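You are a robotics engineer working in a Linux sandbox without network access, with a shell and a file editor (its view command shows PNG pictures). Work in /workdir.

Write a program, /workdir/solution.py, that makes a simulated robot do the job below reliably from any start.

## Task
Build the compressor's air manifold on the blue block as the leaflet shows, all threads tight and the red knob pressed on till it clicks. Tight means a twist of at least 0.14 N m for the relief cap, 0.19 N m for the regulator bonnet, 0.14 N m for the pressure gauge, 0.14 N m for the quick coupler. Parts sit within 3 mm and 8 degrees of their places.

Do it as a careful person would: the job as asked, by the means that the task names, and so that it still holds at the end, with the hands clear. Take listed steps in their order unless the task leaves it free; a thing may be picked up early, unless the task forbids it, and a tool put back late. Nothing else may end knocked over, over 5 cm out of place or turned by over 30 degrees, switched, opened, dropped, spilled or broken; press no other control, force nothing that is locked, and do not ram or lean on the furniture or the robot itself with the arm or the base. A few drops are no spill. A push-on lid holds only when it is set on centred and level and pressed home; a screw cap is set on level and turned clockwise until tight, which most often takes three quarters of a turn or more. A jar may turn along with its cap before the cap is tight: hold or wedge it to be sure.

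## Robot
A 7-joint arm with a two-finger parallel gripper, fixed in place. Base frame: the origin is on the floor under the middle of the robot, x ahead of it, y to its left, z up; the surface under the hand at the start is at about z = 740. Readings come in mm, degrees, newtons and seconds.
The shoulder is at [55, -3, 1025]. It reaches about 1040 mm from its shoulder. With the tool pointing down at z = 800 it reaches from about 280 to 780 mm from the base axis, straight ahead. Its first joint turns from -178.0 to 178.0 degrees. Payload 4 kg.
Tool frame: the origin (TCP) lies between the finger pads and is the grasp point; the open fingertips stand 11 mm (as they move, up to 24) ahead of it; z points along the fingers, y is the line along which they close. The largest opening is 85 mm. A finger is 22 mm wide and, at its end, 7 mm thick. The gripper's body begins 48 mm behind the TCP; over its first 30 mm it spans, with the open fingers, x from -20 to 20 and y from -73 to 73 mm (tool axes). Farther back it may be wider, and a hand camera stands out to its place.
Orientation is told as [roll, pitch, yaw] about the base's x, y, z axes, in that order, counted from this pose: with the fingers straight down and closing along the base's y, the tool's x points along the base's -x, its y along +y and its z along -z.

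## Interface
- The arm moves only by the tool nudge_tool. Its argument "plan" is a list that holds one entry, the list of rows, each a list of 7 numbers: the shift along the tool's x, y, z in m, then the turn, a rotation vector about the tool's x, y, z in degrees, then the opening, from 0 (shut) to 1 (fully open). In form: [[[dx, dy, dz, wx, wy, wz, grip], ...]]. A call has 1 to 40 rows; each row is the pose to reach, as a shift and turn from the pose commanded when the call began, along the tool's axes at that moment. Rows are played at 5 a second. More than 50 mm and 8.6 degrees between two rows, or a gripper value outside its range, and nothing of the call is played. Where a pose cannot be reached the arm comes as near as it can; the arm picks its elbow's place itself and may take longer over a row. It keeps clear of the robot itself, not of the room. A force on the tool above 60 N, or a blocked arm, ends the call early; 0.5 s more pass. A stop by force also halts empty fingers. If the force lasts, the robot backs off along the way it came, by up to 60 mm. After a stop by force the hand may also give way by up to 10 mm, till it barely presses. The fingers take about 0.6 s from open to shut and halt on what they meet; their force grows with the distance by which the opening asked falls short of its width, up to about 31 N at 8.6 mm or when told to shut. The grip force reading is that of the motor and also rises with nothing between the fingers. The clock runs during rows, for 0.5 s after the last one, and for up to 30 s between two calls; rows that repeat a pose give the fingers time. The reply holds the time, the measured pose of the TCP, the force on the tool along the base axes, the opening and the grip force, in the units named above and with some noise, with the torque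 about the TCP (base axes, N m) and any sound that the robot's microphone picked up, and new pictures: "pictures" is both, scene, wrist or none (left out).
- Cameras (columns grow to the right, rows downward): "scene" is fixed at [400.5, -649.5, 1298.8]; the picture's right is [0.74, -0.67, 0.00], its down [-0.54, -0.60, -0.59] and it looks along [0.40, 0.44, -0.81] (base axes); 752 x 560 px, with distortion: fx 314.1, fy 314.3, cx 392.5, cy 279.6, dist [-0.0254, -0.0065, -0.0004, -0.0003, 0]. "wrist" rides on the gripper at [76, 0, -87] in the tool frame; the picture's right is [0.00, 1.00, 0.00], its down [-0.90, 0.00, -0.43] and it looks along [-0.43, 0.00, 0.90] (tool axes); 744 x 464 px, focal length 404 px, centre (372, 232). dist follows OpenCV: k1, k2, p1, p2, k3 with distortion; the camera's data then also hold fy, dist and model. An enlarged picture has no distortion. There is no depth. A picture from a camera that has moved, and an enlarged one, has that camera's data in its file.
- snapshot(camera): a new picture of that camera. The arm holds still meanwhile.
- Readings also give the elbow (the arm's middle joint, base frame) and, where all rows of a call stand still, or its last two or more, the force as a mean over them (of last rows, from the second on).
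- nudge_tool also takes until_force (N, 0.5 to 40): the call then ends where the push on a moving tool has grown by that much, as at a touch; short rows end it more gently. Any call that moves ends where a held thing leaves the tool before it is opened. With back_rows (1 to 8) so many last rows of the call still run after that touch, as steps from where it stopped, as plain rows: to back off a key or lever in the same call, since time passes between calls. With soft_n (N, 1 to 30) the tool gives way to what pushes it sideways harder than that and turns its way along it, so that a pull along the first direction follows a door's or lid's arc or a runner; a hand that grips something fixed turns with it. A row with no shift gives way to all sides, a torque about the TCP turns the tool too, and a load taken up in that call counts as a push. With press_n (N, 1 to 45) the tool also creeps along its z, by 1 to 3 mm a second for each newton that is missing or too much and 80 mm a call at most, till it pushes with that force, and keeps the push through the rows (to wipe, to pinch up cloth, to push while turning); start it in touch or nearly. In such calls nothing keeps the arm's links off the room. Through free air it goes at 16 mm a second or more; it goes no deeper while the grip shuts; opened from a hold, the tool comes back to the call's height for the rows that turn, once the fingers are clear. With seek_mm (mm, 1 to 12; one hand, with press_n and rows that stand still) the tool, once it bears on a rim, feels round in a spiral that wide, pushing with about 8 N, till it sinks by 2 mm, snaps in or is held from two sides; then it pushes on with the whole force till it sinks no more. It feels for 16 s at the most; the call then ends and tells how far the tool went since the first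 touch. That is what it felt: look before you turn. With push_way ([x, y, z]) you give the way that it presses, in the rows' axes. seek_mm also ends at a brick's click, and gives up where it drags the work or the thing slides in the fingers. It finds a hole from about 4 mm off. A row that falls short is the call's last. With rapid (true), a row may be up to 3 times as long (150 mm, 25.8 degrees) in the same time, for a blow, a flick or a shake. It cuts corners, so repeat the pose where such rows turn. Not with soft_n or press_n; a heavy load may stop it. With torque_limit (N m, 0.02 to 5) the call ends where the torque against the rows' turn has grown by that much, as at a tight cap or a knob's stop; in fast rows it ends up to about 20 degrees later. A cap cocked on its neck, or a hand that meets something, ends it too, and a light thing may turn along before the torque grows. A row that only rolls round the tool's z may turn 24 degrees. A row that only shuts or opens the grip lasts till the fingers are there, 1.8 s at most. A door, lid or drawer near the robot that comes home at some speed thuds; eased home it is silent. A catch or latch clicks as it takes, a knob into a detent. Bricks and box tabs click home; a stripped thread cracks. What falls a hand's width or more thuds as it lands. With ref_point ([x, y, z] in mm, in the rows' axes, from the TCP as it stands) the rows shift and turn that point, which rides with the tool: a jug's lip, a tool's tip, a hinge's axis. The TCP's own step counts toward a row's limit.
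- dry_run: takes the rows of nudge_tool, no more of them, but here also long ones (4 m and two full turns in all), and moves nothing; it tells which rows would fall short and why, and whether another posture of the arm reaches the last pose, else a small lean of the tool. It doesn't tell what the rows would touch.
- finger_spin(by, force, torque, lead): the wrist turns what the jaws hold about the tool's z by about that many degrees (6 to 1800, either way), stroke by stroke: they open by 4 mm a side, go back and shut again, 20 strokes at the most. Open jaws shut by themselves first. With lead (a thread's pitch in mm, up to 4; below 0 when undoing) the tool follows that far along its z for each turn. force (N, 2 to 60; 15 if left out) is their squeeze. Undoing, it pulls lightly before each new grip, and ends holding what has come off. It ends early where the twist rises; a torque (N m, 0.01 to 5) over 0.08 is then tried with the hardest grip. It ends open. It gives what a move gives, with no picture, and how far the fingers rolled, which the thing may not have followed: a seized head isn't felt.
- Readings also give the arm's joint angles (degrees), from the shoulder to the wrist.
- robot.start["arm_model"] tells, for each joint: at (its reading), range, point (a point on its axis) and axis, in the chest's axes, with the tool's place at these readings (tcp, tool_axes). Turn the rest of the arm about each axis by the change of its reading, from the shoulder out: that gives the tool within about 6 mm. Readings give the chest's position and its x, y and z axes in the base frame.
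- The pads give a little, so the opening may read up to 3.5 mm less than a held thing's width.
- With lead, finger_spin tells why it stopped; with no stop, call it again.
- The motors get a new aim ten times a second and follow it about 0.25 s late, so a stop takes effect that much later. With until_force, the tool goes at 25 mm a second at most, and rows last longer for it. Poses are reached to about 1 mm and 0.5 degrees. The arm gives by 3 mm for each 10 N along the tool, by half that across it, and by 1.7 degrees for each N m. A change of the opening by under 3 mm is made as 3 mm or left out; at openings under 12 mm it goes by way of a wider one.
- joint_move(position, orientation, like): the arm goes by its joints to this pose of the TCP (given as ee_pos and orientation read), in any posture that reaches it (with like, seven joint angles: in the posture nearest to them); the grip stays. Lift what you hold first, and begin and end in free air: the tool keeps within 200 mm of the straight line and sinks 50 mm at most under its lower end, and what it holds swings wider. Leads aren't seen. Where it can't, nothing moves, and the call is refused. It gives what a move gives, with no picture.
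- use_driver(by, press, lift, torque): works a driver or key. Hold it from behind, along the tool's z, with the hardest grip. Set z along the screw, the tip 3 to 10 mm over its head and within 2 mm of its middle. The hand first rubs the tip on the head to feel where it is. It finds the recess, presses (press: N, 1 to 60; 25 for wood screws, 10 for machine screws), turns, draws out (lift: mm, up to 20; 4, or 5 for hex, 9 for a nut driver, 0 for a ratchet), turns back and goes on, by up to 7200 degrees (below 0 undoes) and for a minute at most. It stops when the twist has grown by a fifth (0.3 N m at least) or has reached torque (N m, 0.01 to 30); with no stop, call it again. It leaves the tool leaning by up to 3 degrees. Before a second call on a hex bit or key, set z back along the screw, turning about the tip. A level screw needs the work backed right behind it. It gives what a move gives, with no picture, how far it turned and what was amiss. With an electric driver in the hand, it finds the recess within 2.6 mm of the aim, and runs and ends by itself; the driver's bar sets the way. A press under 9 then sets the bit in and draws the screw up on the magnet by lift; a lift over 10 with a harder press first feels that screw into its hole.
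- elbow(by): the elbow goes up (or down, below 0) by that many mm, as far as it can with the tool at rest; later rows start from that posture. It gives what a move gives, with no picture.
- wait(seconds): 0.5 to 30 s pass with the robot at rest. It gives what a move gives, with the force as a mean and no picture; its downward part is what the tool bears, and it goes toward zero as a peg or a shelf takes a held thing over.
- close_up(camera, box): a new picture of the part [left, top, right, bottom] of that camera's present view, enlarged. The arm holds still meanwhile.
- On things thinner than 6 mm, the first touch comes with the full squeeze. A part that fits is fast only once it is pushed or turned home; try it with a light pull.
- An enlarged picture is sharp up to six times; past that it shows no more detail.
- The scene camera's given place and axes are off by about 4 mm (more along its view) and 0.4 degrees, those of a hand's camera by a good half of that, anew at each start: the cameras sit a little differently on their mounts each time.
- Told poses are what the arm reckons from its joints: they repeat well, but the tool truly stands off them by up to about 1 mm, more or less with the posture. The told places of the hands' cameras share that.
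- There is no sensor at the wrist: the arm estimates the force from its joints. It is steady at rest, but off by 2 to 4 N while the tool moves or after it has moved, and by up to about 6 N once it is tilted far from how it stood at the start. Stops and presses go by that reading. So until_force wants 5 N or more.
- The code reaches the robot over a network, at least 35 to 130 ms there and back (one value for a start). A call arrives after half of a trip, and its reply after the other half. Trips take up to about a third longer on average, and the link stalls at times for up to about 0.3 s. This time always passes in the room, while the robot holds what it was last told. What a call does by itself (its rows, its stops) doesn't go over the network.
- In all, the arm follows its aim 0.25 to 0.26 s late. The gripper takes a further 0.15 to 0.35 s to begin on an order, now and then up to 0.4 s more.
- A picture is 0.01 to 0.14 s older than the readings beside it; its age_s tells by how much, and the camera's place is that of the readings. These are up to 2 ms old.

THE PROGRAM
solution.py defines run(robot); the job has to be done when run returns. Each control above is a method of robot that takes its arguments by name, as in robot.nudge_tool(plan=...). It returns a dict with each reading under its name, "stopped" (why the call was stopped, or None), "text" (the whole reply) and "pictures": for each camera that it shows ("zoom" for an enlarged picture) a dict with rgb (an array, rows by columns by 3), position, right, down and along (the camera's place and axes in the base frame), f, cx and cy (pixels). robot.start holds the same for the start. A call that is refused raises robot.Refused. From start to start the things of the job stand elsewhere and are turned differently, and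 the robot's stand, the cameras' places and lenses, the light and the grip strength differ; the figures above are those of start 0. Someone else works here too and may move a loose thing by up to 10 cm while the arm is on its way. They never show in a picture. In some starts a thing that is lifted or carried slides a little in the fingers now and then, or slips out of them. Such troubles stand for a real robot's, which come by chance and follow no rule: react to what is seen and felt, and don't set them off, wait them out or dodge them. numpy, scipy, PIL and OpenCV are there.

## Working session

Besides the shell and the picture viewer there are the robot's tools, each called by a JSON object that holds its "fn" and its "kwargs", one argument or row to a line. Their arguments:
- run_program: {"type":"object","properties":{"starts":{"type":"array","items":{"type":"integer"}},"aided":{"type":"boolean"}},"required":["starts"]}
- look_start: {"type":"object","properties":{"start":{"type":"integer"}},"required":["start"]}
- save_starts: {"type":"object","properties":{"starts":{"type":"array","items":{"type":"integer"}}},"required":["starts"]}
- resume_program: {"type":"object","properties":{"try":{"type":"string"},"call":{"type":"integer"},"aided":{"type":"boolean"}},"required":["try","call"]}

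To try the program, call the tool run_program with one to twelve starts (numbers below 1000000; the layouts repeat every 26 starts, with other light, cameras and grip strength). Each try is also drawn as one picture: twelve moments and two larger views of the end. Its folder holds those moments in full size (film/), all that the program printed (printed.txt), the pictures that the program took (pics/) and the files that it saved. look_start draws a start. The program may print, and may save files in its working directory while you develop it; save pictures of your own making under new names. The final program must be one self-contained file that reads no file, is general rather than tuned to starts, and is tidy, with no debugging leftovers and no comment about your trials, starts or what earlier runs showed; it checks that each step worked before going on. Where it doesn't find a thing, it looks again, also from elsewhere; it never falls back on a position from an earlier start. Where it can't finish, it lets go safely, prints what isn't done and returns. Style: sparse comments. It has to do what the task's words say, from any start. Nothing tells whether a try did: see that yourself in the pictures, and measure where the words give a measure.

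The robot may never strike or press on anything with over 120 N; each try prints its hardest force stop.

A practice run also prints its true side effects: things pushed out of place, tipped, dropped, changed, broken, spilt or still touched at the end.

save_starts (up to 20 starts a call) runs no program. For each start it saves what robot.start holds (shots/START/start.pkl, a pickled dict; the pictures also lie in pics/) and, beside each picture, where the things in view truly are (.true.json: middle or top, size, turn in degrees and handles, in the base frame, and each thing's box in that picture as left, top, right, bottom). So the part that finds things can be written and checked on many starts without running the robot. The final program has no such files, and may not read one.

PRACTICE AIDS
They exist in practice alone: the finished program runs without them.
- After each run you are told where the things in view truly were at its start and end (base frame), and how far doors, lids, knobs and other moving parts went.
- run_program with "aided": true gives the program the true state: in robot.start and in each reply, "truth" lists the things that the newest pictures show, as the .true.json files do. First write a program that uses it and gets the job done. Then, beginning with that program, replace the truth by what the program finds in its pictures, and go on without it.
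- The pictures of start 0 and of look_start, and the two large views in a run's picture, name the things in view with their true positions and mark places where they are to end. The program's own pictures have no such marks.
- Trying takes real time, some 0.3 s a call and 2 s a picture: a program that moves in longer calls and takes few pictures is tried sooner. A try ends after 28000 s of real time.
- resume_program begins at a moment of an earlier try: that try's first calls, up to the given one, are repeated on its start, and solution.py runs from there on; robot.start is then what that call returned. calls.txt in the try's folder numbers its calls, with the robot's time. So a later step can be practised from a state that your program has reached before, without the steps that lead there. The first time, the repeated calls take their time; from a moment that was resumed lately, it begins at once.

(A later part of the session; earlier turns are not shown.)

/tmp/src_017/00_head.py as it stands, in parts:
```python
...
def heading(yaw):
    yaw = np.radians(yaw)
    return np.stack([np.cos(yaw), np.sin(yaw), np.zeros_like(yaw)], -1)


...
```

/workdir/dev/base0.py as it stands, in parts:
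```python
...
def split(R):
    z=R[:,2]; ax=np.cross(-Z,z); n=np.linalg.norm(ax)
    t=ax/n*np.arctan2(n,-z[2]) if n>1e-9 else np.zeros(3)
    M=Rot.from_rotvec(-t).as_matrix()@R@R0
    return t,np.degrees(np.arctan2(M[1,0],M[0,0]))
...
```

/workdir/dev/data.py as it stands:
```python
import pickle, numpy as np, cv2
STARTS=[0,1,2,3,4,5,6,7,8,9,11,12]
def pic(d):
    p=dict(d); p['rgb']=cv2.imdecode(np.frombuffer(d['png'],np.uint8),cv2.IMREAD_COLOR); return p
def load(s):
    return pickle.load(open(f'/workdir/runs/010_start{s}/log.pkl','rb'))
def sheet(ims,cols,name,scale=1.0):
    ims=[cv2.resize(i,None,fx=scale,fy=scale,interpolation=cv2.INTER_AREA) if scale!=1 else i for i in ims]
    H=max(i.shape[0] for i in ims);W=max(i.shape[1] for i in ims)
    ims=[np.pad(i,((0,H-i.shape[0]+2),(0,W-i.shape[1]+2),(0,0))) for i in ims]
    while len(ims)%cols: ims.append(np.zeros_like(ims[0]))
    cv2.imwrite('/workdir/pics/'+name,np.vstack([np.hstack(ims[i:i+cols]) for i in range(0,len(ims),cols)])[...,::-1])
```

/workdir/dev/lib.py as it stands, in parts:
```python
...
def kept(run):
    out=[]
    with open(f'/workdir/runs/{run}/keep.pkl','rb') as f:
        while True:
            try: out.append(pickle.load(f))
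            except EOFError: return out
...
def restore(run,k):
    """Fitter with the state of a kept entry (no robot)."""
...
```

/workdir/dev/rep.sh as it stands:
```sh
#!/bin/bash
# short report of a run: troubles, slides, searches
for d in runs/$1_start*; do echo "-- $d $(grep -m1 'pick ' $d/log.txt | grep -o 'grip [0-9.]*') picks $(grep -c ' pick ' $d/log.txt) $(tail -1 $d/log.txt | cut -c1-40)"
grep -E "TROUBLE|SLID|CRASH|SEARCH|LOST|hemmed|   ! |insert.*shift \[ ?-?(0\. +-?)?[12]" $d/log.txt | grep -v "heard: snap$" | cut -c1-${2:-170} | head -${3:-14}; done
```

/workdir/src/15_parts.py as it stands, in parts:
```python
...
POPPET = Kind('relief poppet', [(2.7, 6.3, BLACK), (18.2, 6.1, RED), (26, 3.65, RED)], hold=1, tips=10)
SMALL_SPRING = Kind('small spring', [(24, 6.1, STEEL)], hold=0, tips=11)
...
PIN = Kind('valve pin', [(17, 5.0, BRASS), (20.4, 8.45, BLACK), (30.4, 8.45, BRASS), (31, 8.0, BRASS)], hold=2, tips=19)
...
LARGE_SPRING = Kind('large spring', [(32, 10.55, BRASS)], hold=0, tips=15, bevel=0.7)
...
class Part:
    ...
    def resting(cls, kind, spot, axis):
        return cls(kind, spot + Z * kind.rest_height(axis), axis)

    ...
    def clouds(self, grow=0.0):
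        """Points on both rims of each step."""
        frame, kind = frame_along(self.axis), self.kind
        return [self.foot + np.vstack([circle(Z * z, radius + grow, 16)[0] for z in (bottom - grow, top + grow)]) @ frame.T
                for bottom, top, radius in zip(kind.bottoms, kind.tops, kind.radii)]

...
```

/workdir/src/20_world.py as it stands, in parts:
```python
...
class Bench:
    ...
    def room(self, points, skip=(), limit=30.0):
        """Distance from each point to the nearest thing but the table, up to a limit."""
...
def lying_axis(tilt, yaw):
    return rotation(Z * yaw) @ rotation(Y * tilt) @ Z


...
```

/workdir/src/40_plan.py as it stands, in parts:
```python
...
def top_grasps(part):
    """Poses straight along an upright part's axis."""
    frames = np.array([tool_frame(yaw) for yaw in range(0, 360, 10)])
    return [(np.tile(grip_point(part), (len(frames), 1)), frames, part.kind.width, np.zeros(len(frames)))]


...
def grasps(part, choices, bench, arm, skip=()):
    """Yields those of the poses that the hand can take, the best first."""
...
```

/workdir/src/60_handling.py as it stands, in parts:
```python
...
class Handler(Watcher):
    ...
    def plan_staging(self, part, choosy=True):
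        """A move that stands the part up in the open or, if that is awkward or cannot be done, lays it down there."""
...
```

{"fn": "run_program", "kwargs": {
  "starts": [9,30,33,36,37,38,52,53,54,55,57,58],
  "aided": true
}}

```text
start 9: the program ran to its end; ended at 1444 s after 855 calls; force stops 0; side effects: none; picture: runs/022_start9/film.png
truly, at the start (base frame, mm): relief poppet middle [654.0, 40.0, 753.0], turned 167.0 degrees; small spring middle [732.0, 202.0, 776.0], turned -176.0 degrees; valve pin middle [717.0, -28.0, 755.0], turned -153.0 degrees; regulator piston middle [559.0, 204.0, 756.0], turned 108.0 degrees; large spring middle [725.0, 95.0, 780.0], turned -169.0 degrees; relief cap middle [675.0, 240.0, 753.0], turned -56.0 degrees; regulator bonnet middle [520.0, -253.0, 763.0], turned -171.0 degrees; regulator knob middle [762.0, -90.0, 752.0], turned -63.0 degrees; pressure gauge middle [659.0, -405.0, 760.0], turned 126.0 degrees; quick coupler middle [775.0, -311.0, 753.0], turned 31.0 degrees; quick coupler middle [599.0, -397.0, 752.0], turned -83.0 degrees; manifold leaflet middle [917.0, -91.0, 873.0], turned -91.0 degrees
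truly, at the end (base frame, mm): relief cap middle [605.0, 92.0, 804.0], turned 5.0 degrees; regulator bonnet middle [605.0, 26.0, 816.0], turned -108.0 degrees; regulator knob middle [605.0, 26.0, 855.0], turned -63.0 degrees; pressure gauge middle [605.0, -50.0, 787.0], turned 139.0 degrees; quick coupler middle [605.0, -160.0, 791.0], turned -121.0 degrees; quick coupler middle [605.0, -110.0, 791.0], turned 90.0 degrees

start 30: the program ran to its end; ended at 1586 s after 930 calls; force stops 0; side effects: none; picture: runs/022_start30/film.png
truly, at the start (base frame, mm): relief poppet middle [794.0, 69.0, 746.0], turned 147.0 degrees; small spring middle [735.0, 118.0, 776.0], turned -170.0 degrees; valve pin middle [669.0, 207.0, 755.0], turned -64.0 degrees; regulator piston middle [489.0, 193.0, 756.0], turned 92.0 degrees; large spring middle [725.0, 23.0, 780.0], turned -160.0 degrees; relief cap middle [664.0, 10.0, 753.0], turned -14.0 degrees; regulator bonnet middle [539.0, -436.0, 763.0], turned 59.0 degrees; regulator knob middle [823.0, -460.0, 752.0], turned -83.0 degrees; pressure gauge middle [784.0, -213.0, 761.0], turned -69.0 degrees; quick coupler middle [764.0, -145.0, 753.0], turned 18.0 degrees; quick coupler middle [600.0, -474.0, 752.0], turned 131.0 degrees
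truly, at the end (base frame, mm): relief cap middle [605.0, -8.0, 804.0], turned -37.0 degrees; regulator bonnet middle [605.0, -74.0, 816.0], turned -27.0 degrees; regulator knob middle [605.0, -74.0, 855.0], turned 6.0 degrees; pressure gauge middle [605.0, -150.0, 787.0], turned -66.0 degrees; quick coupler middle [605.0, -210.0, 791.0], turned -79.0 degrees; quick coupler middle [605.0, -260.0, 791.0], turned -33.0 degrees

start 33: the program ran to its end; ended at 1489 s after 839 calls; force stops 0; side effects: none; picture: runs/022_start33/film.png
truly, at the start (base frame, mm): relief poppet middle [543.0, -116.0, 753.0], turned -132.0 degrees; small spring middle [714.0, 97.0, 776.0], turned -180.0 degrees; valve pin middle [656.0, 169.0, 755.0], turned 180.0 degrees; regulator piston middle [453.0, -110.0, 756.0], turned -16.0 degrees; large spring middle [729.0, -49.0, 780.0], turned -169.0 degrees; relief cap middle [860.0, 67.0, 753.0], turned -123.0 degrees; regulator bonnet middle [741.0, -198.0, 763.0], turned 70.0 degrees; regulator knob middle [664.0, -409.0, 752.0], turned -55.0 degrees; pressure gauge middle [711.0, -140.0, 760.0], turned 45.0 degrees; quick coupler middle [684.0, -545.0, 752.0], turned 25.0 degrees; quick coupler middle [651.0, -222.0, 752.0], turned -105.0 degrees
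truly, at the end (base frame, mm): relief cap middle [605.0, -58.0, 804.0], turned -141.0 degrees; regulator bonnet middle [605.0, -124.0, 816.0], turned -44.0 degrees; regulator knob middle [605.0, -124.0, 855.0], turned 13.0 degrees; pressure gauge middle [605.0, -200.0, 787.0], turned -55.0 degrees; quick coupler middle [605.0, -310.0, 791.0], turned -54.0 degrees; quick coupler middle [605.0, -260.0, 791.0], turned -21.0 degrees

start 36: the program ran to its end; ended at 1382 s after 812 calls; force stops 0; side effects: none; picture: runs/022_start36/film.png
truly, at the start (base frame, mm): relief poppet middle [653.0, -214.0, 753.0], turned 162.0 degrees; small spring middle [735.0, 14.0, 776.0], turned 176.0 degrees; valve pin middle [788.0, 71.0, 755.0], turned 119.0 degrees; regulator piston middle [757.0, -194.0, 756.0], turned 36.0 degrees; large spring middle [725.0, -110.0, 780.0], turned 172.0 degrees; relief cap middle [532.0, -73.0, 753.0], turned -94.0 degrees; regulator bonnet middle [487.0, -546.0, 763.0], turned 22.0 degrees; regulator knob middle [639.0, -482.0, 752.0], turned -60.0 degrees; pressure gauge middle [681.0, -265.0, 760.0], turned 97.0 degrees; quick coupler middle [612.0, -414.0, 752.0], turned 25.0 degrees; quick coupler middle [557.0, -382.0, 752.0], turned 64.0 degrees
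truly, at the end (base frame, mm): relief cap middle [605.0, -108.0, 804.0], turned -92.0 degrees; regulator bonnet middle [605.0, -174.0, 816.0], turned -24.0 degrees; regulator knob middle [605.0, -174.0, 855.0], turned 13.0 degrees; pressure gauge middle [605.0, -250.0, 787.0], turned 22.0 degrees; quick coupler middle [605.0, -360.0, 791.0], turned 104.0 degrees; quick coupler middle [605.0, -310.0, 791.0], turned -110.0 degrees

start 37: the program ran to its end; ended at 1522 s after 933 calls; force stops 0; side effects: none; picture: runs/022_start37/film.png
truly, at the start (base frame, mm): relief poppet middle [797.0, 361.0, 753.0], turned 138.0 degrees; small spring middle [728.0, 267.0, 776.0], turned 157.0 degrees; valve pin middle [714.0, 63.0, 755.0], turned -39.0 degrees; regulator piston middle [505.0, 30.0, 756.0], turned 92.0 degrees; large spring middle [725.0, 170.0, 780.0], turned 180.0 degrees; relief cap middle [666.0, 380.0, 753.0], turned -174.0 degrees; regulator bonnet middle [845.0, -237.0, 763.0], turned -47.0 degrees; regulator knob middle [607.0, -180.0, 752.0], turned -9.0 degrees; pressure gauge middle [627.0, -227.0, 760.0], turned -12.0 degrees; quick coupler middle [768.0, -99.0, 752.0], turned 123.0 degrees; quick coupler middle [562.0, -60.0, 754.0], turned -95.0 degrees; manifold leaflet middle [920.0, 88.0, 873.0], turned -91.0 degrees
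truly, at the end (base frame, mm): relief cap middle [605.0, 192.0, 804.0], turned -1.0 degrees; regulator bonnet middle [605.0, 126.0, 816.0], turned -1.0 degrees; regulator knob middle [605.0, 126.0, 855.0], turned -9.0 degrees; pressure gauge middle [605.0, 50.0, 787.0], turned 36.0 degrees; quick coupler middle [605.0, -10.0, 791.0], turned -45.0 degrees; quick coupler middle [605.0, -60.0, 791.0], turned 67.0 degrees

start 38: the program ran to its end; ended at 1454 s after 832 calls; force stops 0; side effects: none; picture: runs/022_start38/film.png
truly, at the start (base frame, mm): relief poppet middle [795.0, 115.0, 746.0], turned 95.0 degrees; small spring middle [727.0, 216.0, 776.0], turned -170.0 degrees; valve pin middle [542.0, -26.0, 755.0], turned -101.0 degrees; regulator piston middle [661.0, 6.0, 756.0], turned -116.0 degrees; large spring middle [725.0, 70.0, 780.0], turned 180.0 degrees; relief cap middle [428.0, 235.0, 753.0], turned 169.0 degrees; regulator bonnet middle [745.0, -72.0, 763.0], turned -152.0 degrees; regulator knob middle [460.0, -137.0, 752.0], turned -75.0 degrees; pressure gauge middle [671.0, -196.0, 760.0], turned 54.0 degrees; quick coupler middle [811.0, -325.0, 752.0], turned 165.0 degrees; quick coupler middle [635.0, -333.0, 752.0], turned 102.0 degrees; long slat middle [525.0, -545.0, 751.0], turned -90.0 degrees; long slat middle [581.0, -545.0, 751.0], turned -90.0 degrees
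truly, at the end (base frame, mm): relief cap middle [605.0, 92.0, 804.0], turned 0.0 degrees; regulator bonnet middle [605.0, 26.0, 816.0], turned -137.0 degrees; regulator knob middle [605.0, 26.0, 855.0], turned -75.0 degrees; pressure gauge middle [605.0, -50.0, 787.0], turned -2.0 degrees; quick coupler middle [605.0, -160.0, 791.0], turned -30.0 degrees; quick coupler middle [605.0, -110.0, 791.0], turned -53.0 degrees

start 52: the program ran to its end; ended at 1508 s after 882 calls; force stops 0; side effects: none; picture: runs/022_start52/film.png
truly, at the start (base frame, mm): relief poppet middle [521.0, -45.0, 746.0], turned -92.0 degrees; small spring middle [719.0, 103.0, 776.0], turned -160.0 degrees; valve pin middle [861.0, 155.0, 755.0], turned -132.0 degrees; regulator piston middle [789.0, 153.0, 756.0], turned -33.0 degrees; large spring middle [725.0, 1.0, 780.0], turned 176.0 degrees; relief cap middle [591.0, 87.0, 753.0], turned -44.0 degrees; regulator bonnet middle [734.0, -137.0, 763.0], turned -162.0 degrees; regulator knob middle [654.0, -145.0, 752.0], turned 52.0 degrees; pressure gauge middle [596.0, -336.0, 760.0], turned 133.0 degrees; quick coupler middle [687.0, -451.0, 752.0], turned -28.0 degrees; quick coupler middle [537.0, -471.0, 752.0], turned 113.0 degrees
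truly, at the end (base frame, mm): relief cap middle [605.0, -8.0, 804.0], turned -89.0 degrees; regulator bonnet middle [605.0, -74.0, 816.0], turned 126.0 degrees; regulator knob middle [605.0, -74.0, 855.0], turned 52.0 degrees; pressure gauge middle [605.0, -150.0, 787.0], turned 78.0 degrees; quick coupler middle [605.0, -260.0, 791.0], turned 89.0 degrees; quick coupler middle [605.0, -210.0, 791.0], turned -28.0 degrees

start 53: the program ran to its end; ended at 1363 s after 754 calls; force stops 0; side effects: none; picture: runs/022_start53/film.png
truly, at the start (base frame, mm): relief poppet middle [335.0, -593.0, 753.0], turned 25.0 degrees; small spring middle [532.0, -473.0, 776.0], turned 136.0 degrees; valve pin middle [391.0, -547.0, 755.0], turned 103.0 degrees; regulator piston middle [259.0, -486.0, 756.0], turned -6.0 degrees; large spring middle [512.0, -523.0, 780.0], turned 136.0 degrees; relief cap middle [624.0, -336.0, 753.0], turned -179.0 degrees; regulator bonnet middle [31.0, -673.0, 763.0], turned 144.0 degrees; regulator knob middle [127.0, -758.0, 752.0], turned 13.0 degrees; pressure gauge middle [195.0, -584.0, 760.0], turned 30.0 degrees; quick coupler middle [243.0, -695.0, 753.0], turned -104.0 degrees; quick coupler middle [452.0, -609.0, 752.0], turned 1.0 degrees
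truly, at the end (base frame, mm): relief cap middle [422.0, -433.0, 804.0], turned -157.0 degrees; regulator bonnet middle [375.0, -480.0, 816.0], turned -153.0 degrees; regulator knob middle [375.0, -480.0, 855.0], turned 26.0 degrees; pressure gauge middle [322.0, -534.0, 787.0], turned -4.0 degrees; quick coupler middle [279.0, -576.0, 791.0], turned 49.0 degrees; quick coupler middle [244.0, -612.0, 791.0], turned 62.0 degrees

start 54: the program ran to its end; ended at 467 s after 301 calls; force stops 0; side effects: none; picture: runs/022_start54/film.png
truly, at the start (base frame, mm): relief poppet middle [738.0, 330.0, 753.0], turned 46.0 degrees; small spring middle [736.0, 205.0, 776.0], turned -176.0 degrees; valve pin middle [654.0, -90.0, 755.0], turned -160.0 degrees; regulator piston middle [458.0, 111.0, 756.0], turned -15.0 degrees; large spring middle [729.0, 94.0, 780.0], turned 178.0 degrees; relief cap middle [623.0, 280.0, 753.0], turned 115.0 degrees; regulator bonnet middle [539.0, -367.0, 763.0], turned -142.0 degrees; regulator knob middle [649.0, -417.0, 752.0], turned -148.0 degrees; pressure gauge middle [652.0, 178.0, 760.0], turned 14.0 degrees; quick coupler middle [542.0, -219.0, 752.0], turned -29.0 degrees; quick coupler middle [683.0, -16.0, 752.0], turned -151.0 degrees; manifold leaflet middle [869.0, -91.0, 873.0], turned -91.0 degrees; beech dowel middle [770.0, -470.0, 811.0], turned 180.0 degrees
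truly, at the end (base frame, mm): valve pin middle [753.0, -90.0, 749.0], turned -90.0 degrees; regulator piston middle [458.0, 111.0, 756.0], turned -15.0 degrees; large spring middle [729.0, 94.0, 780.0], turned 178.0 degrees; relief cap middle [605.0, 92.0, 804.0], turned -4.0 degrees; regulator bonnet middle [539.0, -367.0, 763.0], turned -142.0 degrees; regulator knob middle [649.0, -417.0, 752.0], turned -148.0 degrees; pressure gauge middle [652.0, 178.0, 760.0], turned 14.0 degrees; quick coupler middle [542.0, -219.0, 752.0], turned -29.0 degrees; quick coupler middle [452.0, -63.0, 753.0], turned 180.0 degrees
Trouble: there is no way to take the valve pin.
Not done: valve pin, regulator piston, large spring, regulator bonnet, regulator knob, pressure gauge, quick coupler, quick coupler

start 55: the program ran to its end; ended at 1463 s after 848 calls; force stops 0; side effects: none; picture: runs/022_start55/film.png
truly, at the start (base frame, mm): relief poppet middle [677.0, -259.0, 753.0], turned -143.0 degrees; small spring middle [727.0, 6.0, 776.0], turned -157.0 degrees; valve pin middle [639.0, -24.0, 755.0], turned -178.0 degrees; regulator piston middle [566.0, 104.0, 756.0], turned 72.0 degrees; large spring middle [725.0, -130.0, 780.0], turned 180.0 degrees; relief cap middle [780.0, 103.0, 753.0], turned 79.0 degrees; regulator bonnet middle [744.0, -277.0, 763.0], turned -79.0 degrees; regulator knob middle [726.0, -561.0, 752.0], turned 121.0 degrees; pressure gauge middle [617.0, -448.0, 760.0], turned 87.0 degrees; quick coupler middle [688.0, -407.0, 752.0], turned -91.0 degrees; quick coupler middle [541.0, -526.0, 752.0], turned 165.0 degrees
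truly, at the end (base frame, mm): relief cap middle [605.0, -108.0, 804.0], turned -26.0 degrees; regulator bonnet middle [605.0, -174.0, 816.0], turned -51.0 degrees; regulator knob middle [605.0, -174.0, 855.0], turned 92.0 degrees; pressure gauge middle [605.0, -250.0, 787.0], turned 153.0 degrees; quick coupler middle [605.0, -310.0, 791.0], turned -43.0 degrees; quick coupler middle [605.0, -360.0, 791.0], turned -76.0 degrees

start 57: the program ran to its end; ended at 1421 s after 838 calls; force stops 0; side effects: none; picture: runs/022_start57/film.png
truly, at the start (base frame, mm): relief poppet middle [672.0, 432.0, 753.0], turned 81.0 degrees; small spring middle [712.0, 277.0, 776.0], turned 176.0 degrees; valve pin middle [546.0, 111.0, 755.0], turned 108.0 degrees; regulator piston middle [555.0, 237.0, 756.0], turned 27.0 degrees; large spring middle [731.0, 194.0, 780.0], turned -177.0 degrees; relief cap middle [573.0, 392.0, 753.0], turned -88.0 degrees; regulator bonnet middle [666.0, -83.0, 763.0], turned 73.0 degrees; regulator knob middle [450.0, 72.0, 752.0], turned -79.0 degrees; pressure gauge middle [740.0, 38.0, 760.0], turned -104.0 degrees; quick coupler middle [541.0, -274.0, 752.0], turned 106.0 degrees; quick coupler middle [787.0, -225.0, 752.0], turned 81.0 degrees
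truly, at the end (base frame, mm): relief cap middle [605.0, 192.0, 804.0], turned 90.0 degrees; regulator bonnet middle [605.0, 126.0, 816.0], turned 129.0 degrees; regulator knob middle [605.0, 126.0, 855.0], turned -80.0 degrees; pressure gauge middle [605.0, 50.0, 787.0], turned 161.0 degrees; quick coupler middle [605.0, -10.0, 791.0], turned -49.0 degrees; quick coupler middle [605.0, -60.0, 791.0], turned -52.0 degrees

start 58: the program ran to its end; ended at 1537 s after 905 calls; force stops 0; side effects: none; picture: runs/022_start58/film.png
truly, at the start (base frame, mm): relief poppet middle [764.0, 220.0, 753.0], turned 75.0 degrees; small spring middle [728.0, 135.0, 776.0], turned 168.0 degrees; valve pin middle [695.0, 182.0, 755.0], turned 17.0 degrees; regulator piston middle [678.0, -60.0, 756.0], turned -140.0 degrees; large spring middle [725.0, 20.0, 780.0], turned 179.0 degrees; relief cap middle [576.0, 168.0, 753.0], turned -156.0 degrees; regulator bonnet middle [666.0, -289.0, 763.0], turned 88.0 degrees; regulator knob middle [600.0, -404.0, 752.0], turned 102.0 degrees; pressure gauge middle [659.0, 75.0, 760.0], turned -84.0 degrees; quick coupler middle [771.0, -59.0, 752.0], turned -6.0 degrees; quick coupler middle [772.0, -425.0, 752.0], turned 55.0 degrees
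truly, at the end (base frame, mm): relief cap middle [605.0, 42.0, 804.0], turned -12.0 degrees; regulator bonnet middle [605.0, -24.0, 816.0], turned -42.0 degrees; regulator knob middle [605.0, -24.0, 855.0], turned 103.0 degrees; pressure gauge middle [605.0, -100.0, 787.0], turned -155.0 degrees; quick coupler middle [605.0, -160.0, 791.0], turned -32.0 degrees; quick coupler middle [605.0, -210.0, 791.0], turned -81.0 degrees
```

```bash
cd /workdir; bash dev/rep.sh 022 190 16
```

```text
-- runs/022_start30 grip 27.9 picks 23 1586.4 #930 end cpu 76.73
 142.1 #74   held SLID [ 1.08 -0.52  2.79] tip 0.13 [1.35 1.35] tb [ 0.5  0.2 -2.8] tilt 1/0 gap 12.0
 301.1 #191   held SLID [ 2.71 -0.28  1.78] tip 1.54 [1.56 1.58] tb [ 0.5  1.2 -1.5] tilt 1/0 gap 22.9
 615.7 #385   held SLID [ 2.59 -0.63 -1.27] tip 0.43 [1.32 1.4 ] tb [ 0.6  2.2 -0.3] tilt 1/0 gap 52.0
 893.3 #546   held SLID [-0.02 -0.19  5.04] tip 1.07 [1.05 1.22] tb [ 0.3 -0.5 -1.5] tilt 90/90 gap 41.1
 934.3 #573   held SLID [ 2.14 -0.81  2.98] tip 2.64 [1.59 1.66] tb [ 0.5  1.9 -3.6] tilt 1/0 gap 41.1
-- runs/022_start33 grip 36.2 picks 20 1488.9 #839 end cpu 90.39
 220.2 #132 TROUBLE the relief cap is not where it was
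 230.4 #140 inspect relief cap LOST
 256.9 #159   held SLID [ 2.67 -0.44 -0.35] tip 0.66 [1.24 1.19] tb [ 0.4  1.4 -0.4] tilt 1/0 gap 22.8
 299.1 #190   held SLID [-0.01  0.09  5.01] tip 0.09 [1.66 1.65] tb [-0.4 -1.1 -4.6] tilt 1/0 gap 26.8
 618.7 #373   held SLID [ 3.39 -0.53 -0.41] tip 0.43 [1.25 1.24] tb [-0.   1.4 -0.4] tilt 1/0 gap 52.0
1082.3 #629   held SLID [ 2.62 -0.14  1.78] tip 1.18 [1.27 1.19] tb [ 0.1  1.4 -1.6] tilt 1/0 gap 24.0
1321.1 #755   held SLID [-0.57 -0.04  0.16] tip 7.97 [0.48 0.86] tb [-0.3  1.9 -2.7] tilt 0/0 gap 24.0
-- runs/022_start36 grip 37.8 picks 19 1381.9 #812 end cpu 75.7
  21.2 #18    ! nudge_tool  out of reach, approached as far as the arm can: row 5 (row 5: joint 4 at its end (1 is at the shoulder); short by 28.0 mm and 0.0 degrees)
 604.5 #389   held SLID [ 3.05 -0.94 -1.53] tip 0.4 [1.36 1.37] tb [ 0.7  2.4 -1.2] tilt 0/0 gap 51.2
 629.7 #406 TROUBLE the regulator bonnet is not where it was
 636.6 #413 inspect regulator bonnet LOST
-- runs/022_start37 grip 25.9 picks 22 1522.3 #933 end cpu 82.91
 150.7 #93 insert relief poppet shift [1.1 0. ] off [ 0.51 -0.52  8.5 ] foot 8.51 [-2.6  0.   3.1]
 162.3 #103 insert relief poppet shift [-1.1  0. ] off [-0.73 -0.17 -0.4 ] foot -0.4 [ 0.5 -1.5  3.1]
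 651.9 #442   held SLID [-0.02  1.03  2.72] tip 1.41 [1.38 1.51] tb [ 1.4 -0.6 -5.1] tilt 1/0 gap 31.6
1089.8 #691    ! nudge_tool stopped in row 5: the held thing left the tool; the commanded pose is now the measured one 
1089.8 #691 TROUBLE the arm was stopped on its way
-- runs/022_start38 grip 41.4 picks 19 1454.1 #832 end cpu 91.02
1197.8 #691    ! nudge_tool stopped in row 4: the held thing left the tool; the commanded pose is now the measured one 
1197.8 #691 TROUBLE the quick coupler slipped out
1212.3 #699 SEARCH quick coupler []
-- runs/022_start52 grip 25.5 picks 21 1508.0 #882 end cpu 82.75
 117.5 #62 TROUBLE the relief poppet is not where it was
 125.2 #68 inspect relief poppet LOST
 505.3 #305   held SLID [-0.57  0.62  5.94] tip 10.34 [1.36 1.59] tb [ 0.1  0.1 -2.6] tilt 0/0 gap 16.8
-- runs/022_start53 grip 30.0 picks 16 1362.8 #754 end cpu 72.74
 503.9 #308   held SLID [0.   0.67 2.86] tip 2.78 [1.01 1.37] tb [-0.8 -0.4 -4.3] tilt 1/0 gap 21.1
 720.5 #421 TROUBLE the regulator knob is not where it was
 726.5 #426 inspect regulator knob LOST
-- runs/022_start54 grip 30.8 picks 6  467.0 #301 end cpu 53.99
 170.2 #111   held SLID [ 0.   -0.07  3.1 ] tip 9.96 [0.86 1.05] tb [-0.2  0.9 -2. ] tilt 0/0 gap 11.9
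 371.1 #222 TROUBLE the valve pin is not where it was
 375.9 #227 inspect valve pin LOST
 429.9 #267 TROUBLE there is no way to take the valve pin
 436.6 #273 TROUBLE there is no way to take the valve pin
 441.3 #278 TROUBLE there is no way to take the valve pin
 446.0 #283 TROUBLE there is no way to take the valve pin
 450.7 #288 TROUBLE there is no way to take the valve pin
 455.4 #293 TROUBLE there is no way to take the valve pin
 460.0 #298 TROUBLE there is no way to take the valve pin
-- runs/022_start55 grip 38.6 picks 20 1462.5 #848 end cpu 73.31
  17.3 #13    ! nudge_tool  out of reach, approached as far as the arm can: row 5 (row 5: joint 4 at its end (1 is at the shoulder); short by 21.0 mm and 0.0 degrees)
-- runs/022_start57 grip 34.8 picks 19 1420.9 #838 end cpu 79.39
 592.2 #369 TROUBLE the regulator bonnet is not where it was
 600.5 #376 inspect regulator bonnet LOST
1223.4 #725   held SLID [-0.01  0.06 -2.96] tip 2.98 [1.06 0.84] tb [-0.2 -1.9 -1.4] tilt 90/90 gap 24.4
-- runs/022_start58 grip 27.2 picks 21 1537.1 #905 end cpu 84.58
 181.1 #107   held SLID [-0.    0.03  2.84] tip 10.02 [0.85 0.85] tb [ 0.2 -0.7 -0.8] tilt 1/0 gap 12.7
 509.9 #311 TROUBLE the regulator piston is not where it was
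 516.4 #318 inspect regulator piston LOST
 920.6 #580 insert pressure gauge shift [1.1 0. ] off [-0.01  0.04  3.1 ] foot 3.1 [0.9 0.3 0.3]
 933.8 #590 insert pressure gauge shift [-1.1  0. ] off [-1.8   0.15 -0.93] foot -0.94 [-1.   1.5  2.9]
-- runs/022_start9 grip 44.5 picks 21 1444.0 #855 end cpu 77.87
 388.0 #229 TROUBLE the grip on the valve pin is wrong
 394.9 #235 inspect valve pin LOST
```

```bash
cd /workdir && grep -n "valve pin" -A8 runs/022_start54/log.txt | cut -c1-200 | head -70
```

```text
61: 358.0 #212 ===== valve pin
62: 364.1 #216   recognise valve pin 1.95 0.91
63: 364.1 #217 inspect valve pin tb [ 0.   1.4 -2.4] tilt 0/0 moved [ 0.  -0.4  0. ]
64- 371.1 #222   hover share -0.82 agree 0.0 [ 0.43 -0.28 -0.  ] tb [86.6  1.7 -9.4] tilt 83/0
65: 371.1 #222 TROUBLE the valve pin is not where it was
66: 373.7 #224 ===== valve pin
67: 375.9 #226   recognise valve pin -0.61 0.03
68: 375.9 #227   STOCK gone [] new [('valve pin', 'tb [-0.6  2.3 -1.4] tilt 90/90')] missing []
69: 375.9 #227 inspect valve pin LOST
70: 378.0 #229   recognise valve pin 1.54 0.83
71: 381.5 #231   recognise valve pin 1.43 0.76
72: 381.5 #232 inspect valve pin tb [ 0.7  2.3 -1.4] tilt 90/90 moved [-1.4  0.  -0. ]
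73- 386.6 #235   recognise quick coupler 1.35 0.82
74- 391.2 #238   recognise quick coupler 1.28 0.6
75- 391.2 #239 inspect quick coupler tb [ 0.   2.5 -2.6] tilt 90/90 moved [-1. -1.  0.]
76- 398.6 #244   hover share 0.67 agree 0.86 [ 1.14  0.88 -0.  ] tb [-1.1  1.6 -2.6] tilt 90/90
77- 408.8 #252 pick quick coupler cost 2.54 lean 0 slant 90 w 25.3 gap 24.8 grip 31.3 J [ 12.  60.  33.  62. -31.  66.  48.]
78- 412.3 #254   held  [-0.01 -0.23  0.1 ] tip 0.5 [1.29 1.32] tb [-0.8  0.9 -1.5] tilt 90/90 gap 24.8
79: 426.8 #264   recognise valve pin 1.54 0.8
80: 429.9 #266   recognise valve pin 1.54 0.8
81: 429.9 #267 inspect valve pin tb [ 1.1  2.5 -1.4] tilt 90/90 moved [-0.3 -0.3 -0. ]
82: 429.9 #267 TROUBLE there is no way to take the valve pin
83: 433.0 #269 ===== valve pin
84: 436.6 #272   recognise valve pin 1.65 0.82
85: 436.6 #273 inspect valve pin tb [ 1.5  2.8 -1.4] tilt 90/90 moved [-0.5 -0.2  0. ]
86: 436.6 #273 TROUBLE there is no way to take the valve pin
87: 439.9 #275 ===== valve pin
88: 441.3 #277   recognise valve pin 1.63 0.81
89: 441.3 #278 inspect valve pin tb [ 1.2  2.7 -1.4] tilt 90/90 moved [0.3 0.  0. ]
90: 441.3 #278 TROUBLE there is no way to take the valve pin
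91: 444.6 #280 ===== valve pin
92: 446.0 #282   recognise valve pin 1.68 0.84
93: 446.0 #283 inspect valve pin tb [ 1.3  2.8 -1.4] tilt 90/90 moved [-0.2 -0.  -0. ]
94: 446.0 #283 TROUBLE there is no way to take the valve pin
95: 449.2 #285 ===== valve pin
96: 450.7 #287   recognise valve pin 1.62 0.77
97: 450.7 #288 inspect valve pin tb [ 1.7  2.6 -1.4] tilt 90/90 moved [-0.4  0.2 -0. ]
98: 450.7 #288 TROUBLE there is no way to take the valve pin
99: 454.0 #290 ===== valve pin
100: 455.4 #292   recognise valve pin 1.64 0.82
101: 455.4 #293 inspect valve pin tb [ 1.5  2.9 -1.4] tilt 90/90 moved [ 0.2 -0.3 -0. ]
102: 455.4 #293 TROUBLE there is no way to take the valve pin
103: 458.6 #295 ===== valve pin
104: 460.0 #297   recognise valve pin 1.67 0.82
105: 460.0 #298 inspect valve pin tb [ 1.4  2.8 -1.4] tilt 90/90 moved [ 0.1  0.1 -0. ]
106: 460.0 #298 TROUBLE there is no way to take the valve pin
107- 467.0 #301 end cpu 53.99
```

View /workdir/runs/022_start54/film.png

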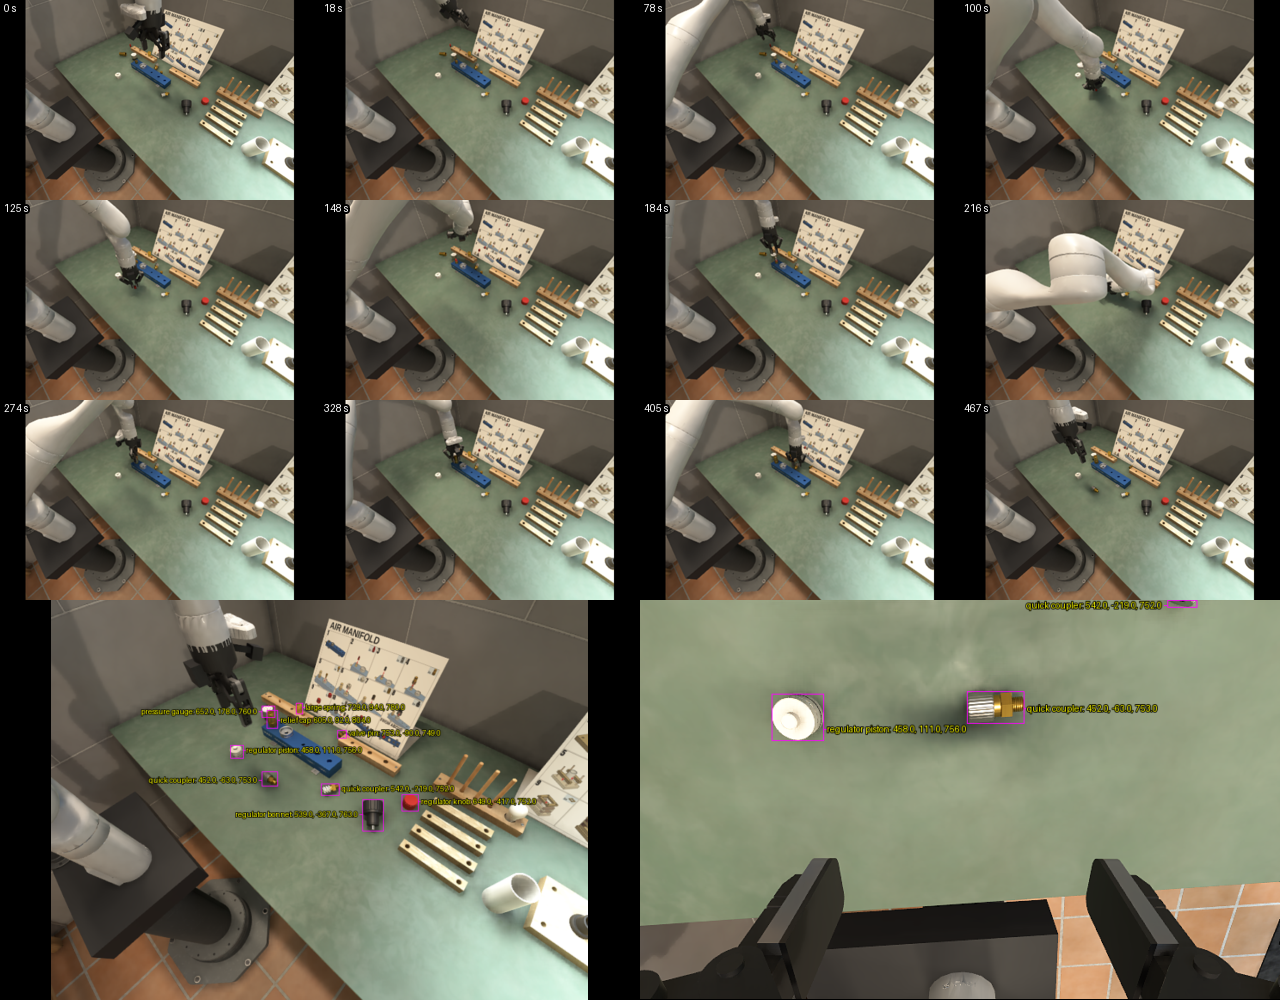

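```bash
cd /workdir && cat dev/lib.py | head -80; ls dev; ls runs/022_start54/pics | tail -30
```

```text
import glob,sys
sys.path.insert(0,'/workdir/dev')
for _f in sorted(glob.glob('/workdir/src/[0-9]*.py')): exec(compile(open(_f).read(),_f,'exec'))
from data import *
BY={k.name:k for k in KINDS}
def mkview(d,mount): return View(pic(d),mount,d.get('gap'))
def overlay(v,parts,crop=None,col=(0,255,255),size=None,extra=None):
    im=v.rgb.copy()
    for p in parts:
        for u in v.project(p.edges(v.at)[0]): cv2.circle(im,tuple(int(round(x*8)) for x in u),8,col,-1,cv2.LINE_AA,3)
    if extra is not None:
        for u in v.project(extra): cv2.circle(im,tuple(int(round(x*8)) for x in u),8,(255,0,255),-1,cv2.LINE_AA,3)
    if crop:
        c=v.project(parts[0].middle); h=crop*v.scale(parts[0].middle); size=size or 300
        k=size/2/h
        im=cv2.warpAffine(im,np.array([[k,0,size/2-k*c[0]],[0,k,size/2-k*c[1]]]),(size,size),flags=cv2.INTER_AREA)
    return im
PAL=np.array([(40,90,40),(255,200,0),(255,0,0),(0,0,0),(255,255,255),(150,150,170),(150,90,40),(0,80,255),(90,0,110)],np.uint8)
def kept(run):
    out=[]
    with open(f'/workdir/runs/{run}/keep.pkl','rb') as f:
        while True:
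            try: out.append(pickle.load(f))
            except EOFError: return out
def P_(t): return Part(BY[t[0]],t[1],t[2])
def restore(run,k):
    """Fitter with the state of a kept entry (no robot)."""
    S=k['state']; F=[x for x in kept(run) if x['tag']=='survey'][0]['state']
    w=Fitter.__new__(Fitter); a=w.arm=Arm.__new__(Arm)
    for n in ('at','frame','aim','aim_frame','gap','opening','mount','joints','shoulder','lens'): setattr(a,n,S[n])
    b=w.bench=Bench.__new__(Bench); b.shade=S['shade']; b.set_block(Block(*S['block']))
    b.loose=[P_(p) for p in S['loose']]; b.fitted=[P_(p) for p in S['fitted']]; b.leaflet=None if S['leaflet'] is None else Solid(S['leaflet'])
    b.field=None if F['field'] is None else F['field'].astype(float); b.field_low=F['field_low']
    w.held=S['held'] and P_(S['held']); w.mistakes=[]; w.last_seen={}
    return w
base0.py
cal0.npy
calib.py
collect.py
data.py
exp1.py
exp2.py
exp3.py
lib.py
m1.py
m2.py
m3.py
m4.py
meas.py
mont.py
par.sh
poses.pkl
rep.sh
t_abs.py
t_agree.py
t_block.py
t_col.py
t_dbg.py
t_find.py
t_fit0.py
t_held.py
t_inset.py
t_knob.py
t_lab.py
t_leaf.py
t_map.py
t_ov.py
t_plan.py
t_prof.py
t_rack.py
t_slip.py
t_spring.py
t_stock.py
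t_survey.py
t_tab.py
trace.py
v_block.py
v_hand.py
v_kept.py
v_port.py
v_rec.py
v_slid.py
v_spring.py
300_zoom.json
300_zoom.png
302_zoom.json
302_zoom.png
303_wrist.json
303_wrist.png
308_zoom.json
308_zoom.png
309_wrist.json
309_wrist.png
313_zoom.json
313_zoom.png
314_wrist.json
314_wrist.png
318_zoom.json
318_zoom.png
319_wrist.json
319_wrist.png
324_zoom.json
324_zoom.png
325_wrist.json
325_wrist.png
329_zoom.json
329_zoom.png
330_wrist.json
330_wrist.png
334_zoom.json
334_zoom.png
335_wrist.json
335_wrist.png
```

```bash
cd /workdir && cat dev/mont.py | head -20; python3 dev/mont.py pics/a.png 2 0.85 runs/022_start54/pics/30[23]_*.png runs/022_start54/pics/30[89]_*.png
```

```text
import sys,glob
from PIL import Image
out,cols,scale=sys.argv[1],int(sys.argv[2]),float(sys.argv[3])
fs=sys.argv[4:]
ims=[Image.open(f).convert('RGB') for f in fs]
ims=[m.resize((int(m.width*scale),int(m.height*scale)),Image.LANCZOS) for m in ims]
W=max(m.width for m in ims);H=max(m.height for m in ims)
o=Image.new('RGB',(cols*W,((len(ims)+cols-1)//cols)*H))
for i,m in enumerate(ims): o.paste(m,((i%cols)*W,(i//cols)*H))
o.save(out)
```

View /workdir/pics/a.png

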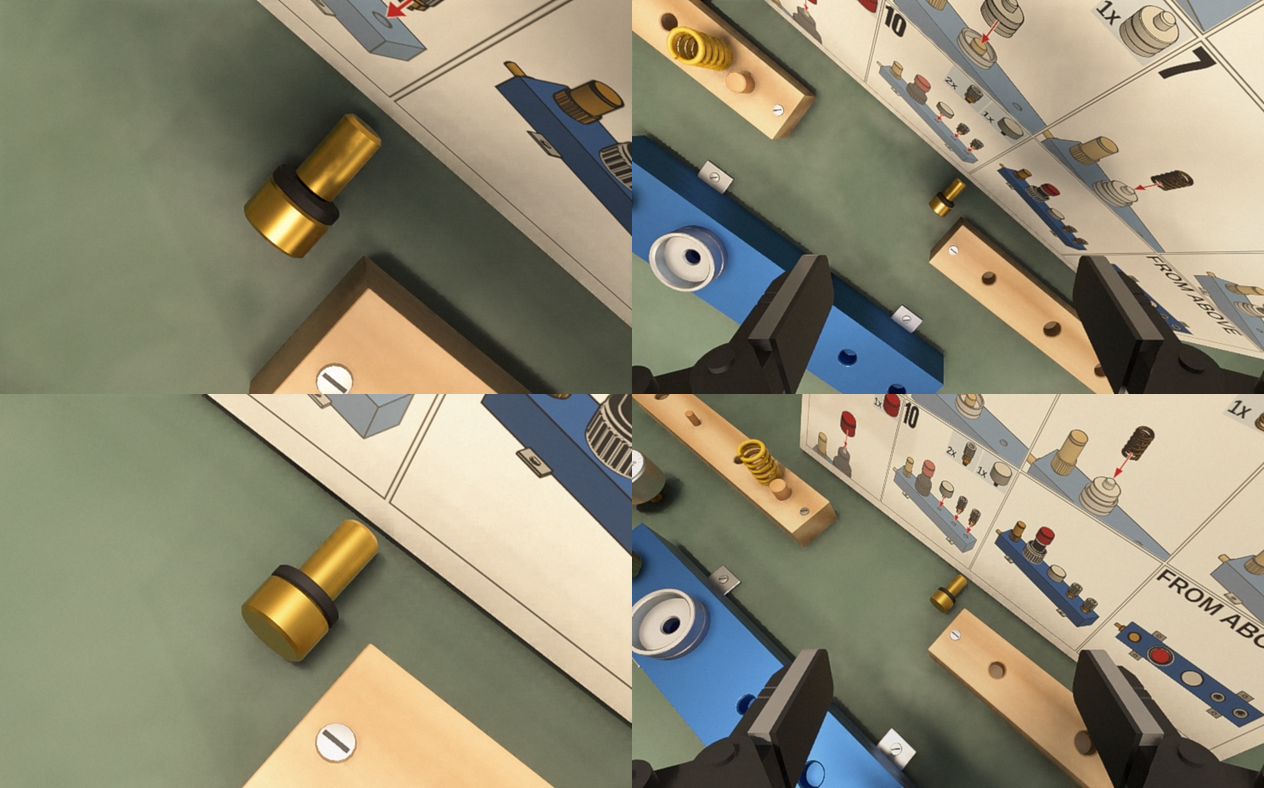

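```bash
cd /workdir && ls runs | sed 's/_.*//' | uniq -c | tail -12; grep -h "hover share" runs/01[6-9]_*/log.txt runs/02*_*/log.txt | awk '$6<0.35 || $4<0.1' | grep -o "tb .*" | awk '{print}' | head -70; cat dev/t_plan.py | head -40
```

```text
     12 010
      4 011
      3 012
      1 013
      1 014
      1 015
      1 016
      6 017
      1 018
     12 019
     12 020
     12 022
from lib import *
import time
P=pickle.load(open('poses.pkl','rb'))
class FakeRobot: pass
def world(s):
    L=load(s); V=[mkview(d,L['mount']) for d in L['survey']]; B=Block(*L['block']); W=Bench(B,V)
    W.loose=[Part(BY[n],m,a) for n,m,a in P[s]]
    for p in W.loose:
        if p.kind is BONNET and s in (7,11): p.axis=rotation(Z*{7:70,11:-47}[s])@rotation(Y*107.7)@Z
    t0=time.time(); W.map_others(V)
    r=FakeRobot(); r.start=pickle.load(open(f'/workdir/shots/{s}/start.pkl','rb'))
    return W,Arm(r),V
if __name__=='__main__':
  ims=[]
  for s in (map(int,sys.argv[1:]) if sys.argv[1:] else STARTS):
    W,arm,V=world(s)
    print('start',s)
    h=(W.field<0).sum(2)*8
    ims.append(cv2.resize(cv2.applyColorMap(np.clip(h.T[:,::-1],0,255).astype(np.uint8),cv2.COLORMAP_TURBO),None,fx=3,fy=3,interpolation=0)[...,::-1])
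    for p in W.loose:
        t0=time.time(); res='NONE'
        stage=W.block.place([0,150,-36])
        up=Part.standing(p.kind,stage)
        ly=Part.resting(p.kind,stage,rotation(Z*W.block.yaw)@rotation(Y*p.kind.lying_tilt)@Z)
        others=[o for o in W.loose if norm(o.middle-stage)<120]
        tiers=[('final',top_grasps(p),up)] if p.tilt<10 else []
        tiers+=[('up',side_grasps(p,0),up),('lie',side_grasps(p,p.kind.lying_tilt)+end_grasps(p),ly)]
        for name,ch,tg in tiers:
            for n,g in enumerate(grasps(p,ch,W,arm)):
                pl=placing(g,tg,W,arm,[p]+others)
                if pl: res='%s c%.1f w%.0f n%d lean%.0f th%.0f op+%.0f cl%.1f'%(name,g.cost,g.width,n,angle_between(g.frame[:,2],-Z),angle_between(g.held.axis,-Z),g.opening-g.width,clearance(W,g.at,g.frame,g.opening,[p])); break
                if n>30: break
            if res!='NONE': break
        if res=='NONE' or g.cost>4.5 or n>0 or time.time()-t0>3: print('   ',p.kind.name[-8:],round(p.tilt),res,'%.1fs'%(time.time()-t0))
  sheet(ims,3,'a.png')
```

```bash
cd /workdir && grep -H -B1 "TROUBLE.*not where" runs/01[6-9]_*/log.txt runs/02*_*/log.txt | grep hover | sed 's/runs\///; s/\/log.txt-//' | awk '{printf "%s ", $1; for(i=1;i<=NF;i++) if($i=="tb"){for(j=i;j<=NF;j++) printf "%s ", $j}; print ""}'; grep -h "TROUBLE.*not where" runs/01[6-9]_*/log.txt runs/02*_*/log.txt | cut -d' ' -f4- | sed 's/.*TROUBLE//' | sort | uniq -c
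```

```text
017_start0 tb [-49.9 26.6 -1.1] tilt 90/90 
017_start1 tb [-0.1 -0.4 -0.7] tilt 108/108 
017_start1 tb [-0.3 -0.3 -0.7] tilt 108/108 
017_start1 tb [-0.1 -0.4 -0.7] tilt 108/108 
017_start1 tb [-0.4 -0.4 -0.7] tilt 108/108 
017_start1 tb [-0.2 -0.5 -0.7] tilt 108/108 
017_start1 tb [ 0.1 -0.8 -0.7] tilt 108/108 
017_start5 tb [ 1. -1.1 -0.7] tilt 108/108 
017_start5 tb [-17. 47.7 -1.5] tilt 0/0 
017_start9 tb [ 0.4 -0.3 -1.6] tilt 108/108 
017_start9 tb [ 0.8 0.2 -1.6] tilt 108/108 
017_start9 tb [ 0.6 -0.4 -1.6] tilt 108/108 
017_start9 tb [ 1. 0.1 -1.6] tilt 108/108 
017_start9 tb [ 0.7 0.2 -1.6] tilt 108/108 
017_start9 tb [ 0.9 -0.1 -1.6] tilt 108/108 
019_start1 tb [64.7 -0.1 -1.3] tilt 94/94 
019_start2 tb [ 7.9 64.2 -1.8] tilt 94/94 
019_start31035.6 tb [-44.9 67.8 -12. ] tilt 90/0 
019_start4 tb [39.8 32.7 -1.3] tilt 0/0 
020_start36 tb [124.2 176.9 -7.7] tilt 0/90 
020_start36 tb [ 90.6 156.6 28.3] tilt 0/90 
020_start36 tb [ 90.9 156.3 28.3] tilt 0/90 
020_start36 tb [-54. -44.5 -1.6] tilt 0/0 
020_start36 tb [ 90.5 157.6 28.3] tilt 0/90 
020_start36 tb [ 90.5 157.8 28.3] tilt 0/90 
020_start37 tb [110.7 129.7 -12.5] tilt 0/0 
020_start37 tb [-38.9 -65. -0.5] tilt 0/0 
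022_start33 tb [-56.7 -49.7 -1.7] tilt 94/94 
022_start36 tb [-55.2 4.1 -2.1] tilt 0/0 
022_start52 tb [ 49.8 -18.5 -1.6] tilt 90/90 
022_start53 tb [31.6 83. -1.8] tilt 0/0 
022_start54 tb [86.6 1.7 -9.4] tilt 83/0 
022_start57 tb [-2.6 67.3 -1.2] tilt 0/0 
022_start58 tb [ 25.8 -67.3 -0.8] tilt 0/0 
     16  the regulator bonnet is not where it was
      1  the regulator knob is not where it was
      2  the regulator piston is not where it was
      5  the relief cap is not where it was
      2  the relief poppet is not where it was
      6  the small spring is not where it was
      1  the valve pin is not where it was
      1 the quick coupler is not where it was
```

```bash
cd /workdir && cat dev/par.sh; cat > dev/t_mc.py <<'EOF'
"""Monte Carlo: parts shoved 50-100 mm; is there a plan?"""
from lib import *
import time
out=[]
for run in sys.argv[1:]:
    K=[k for k in kept(run) if k['tag']=='recognise'][0]
    w=restore(run,K); b=w.bench; parts=list(b.loose); rng=np.random.default_rng(abs(hash(run))%1000 if 0 else int(run.split('start')[1]))
    for p in parts:
        for rep in range(3):
            for _ in range(30):
                d=heading(rng.uniform(0,360))*rng.uniform(50,100)
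                axis=p.axis
                if p.kind in (PIN,POPPET,SMALL_SPRING,LARGE_SPRING) and p.tilt<10 and rng.random()<0.4: axis=lying_axis(90,rng.uniform(0,360))
                q=Part.resting(p.kind,(p.middle+d)*[1,1,0]+Z*b.table,axis)
                b.loose=[]
                if b.room(np.vstack(q.clouds())).min()>4: break
            else: continue
            b.loose=[q]
            t0=time.time()
            top=q.tilt<10 and next(grasps(q,top_grasps(q),b,w.arm),None)
            plan=top or w.plan_staging(q,False)
            out.append((run,p.kind.name,q.middle,q.axis,bool(plan)))
            if not plan: print(run,p.kind.name,round(q.tilt),((q.middle-b.block.centre)@b.block.axes).round(),(q.axis@b.block.axes).round(1),'room',b.room(np.vstack(q.clouds()),[q]).min().round(1),'%.1fs'%(time.time()-t0),flush=True)
print(sum(o[-1] for o in out),len(out))
pickle.dump(out,open('mc_%s.pkl'%sys.argv[1],'wb'))
EOF
cd dev && time bash par.sh t_mc.py $(cd ../runs; ls -d 022_*) 2>&1 | tail -50
```

```text
#!/bin/bash
# par.sh script args... : splits the args over two processes
s=$1; shift; a=("$@"); h=$(( (${#a[@]}+1)/2 ))
export OMP_NUM_THREADS=1 OPENBLAS_NUM_THREADS=1
python3 $s "${a[@]:0:h}" > /tmp/p1.txt 2>&1 & python3 $s "${a[@]:h}" > /tmp/p2.txt 2>&1; wait; cat /tmp/p1.txt /tmp/p2.txt
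022_start37 regulator bonnet 108 [-267. -317.  -13.] [-0.7 -0.7 -0.3] room 30.0 1.1s
022_start37 relief poppet 90 [ 276. -252.  -30.] [-0.9  0.5  0. ] room 30.0 0.6s
196 198
198 198
real	1m5.828s
user	1m58.136s
sys	0m1.410s
```

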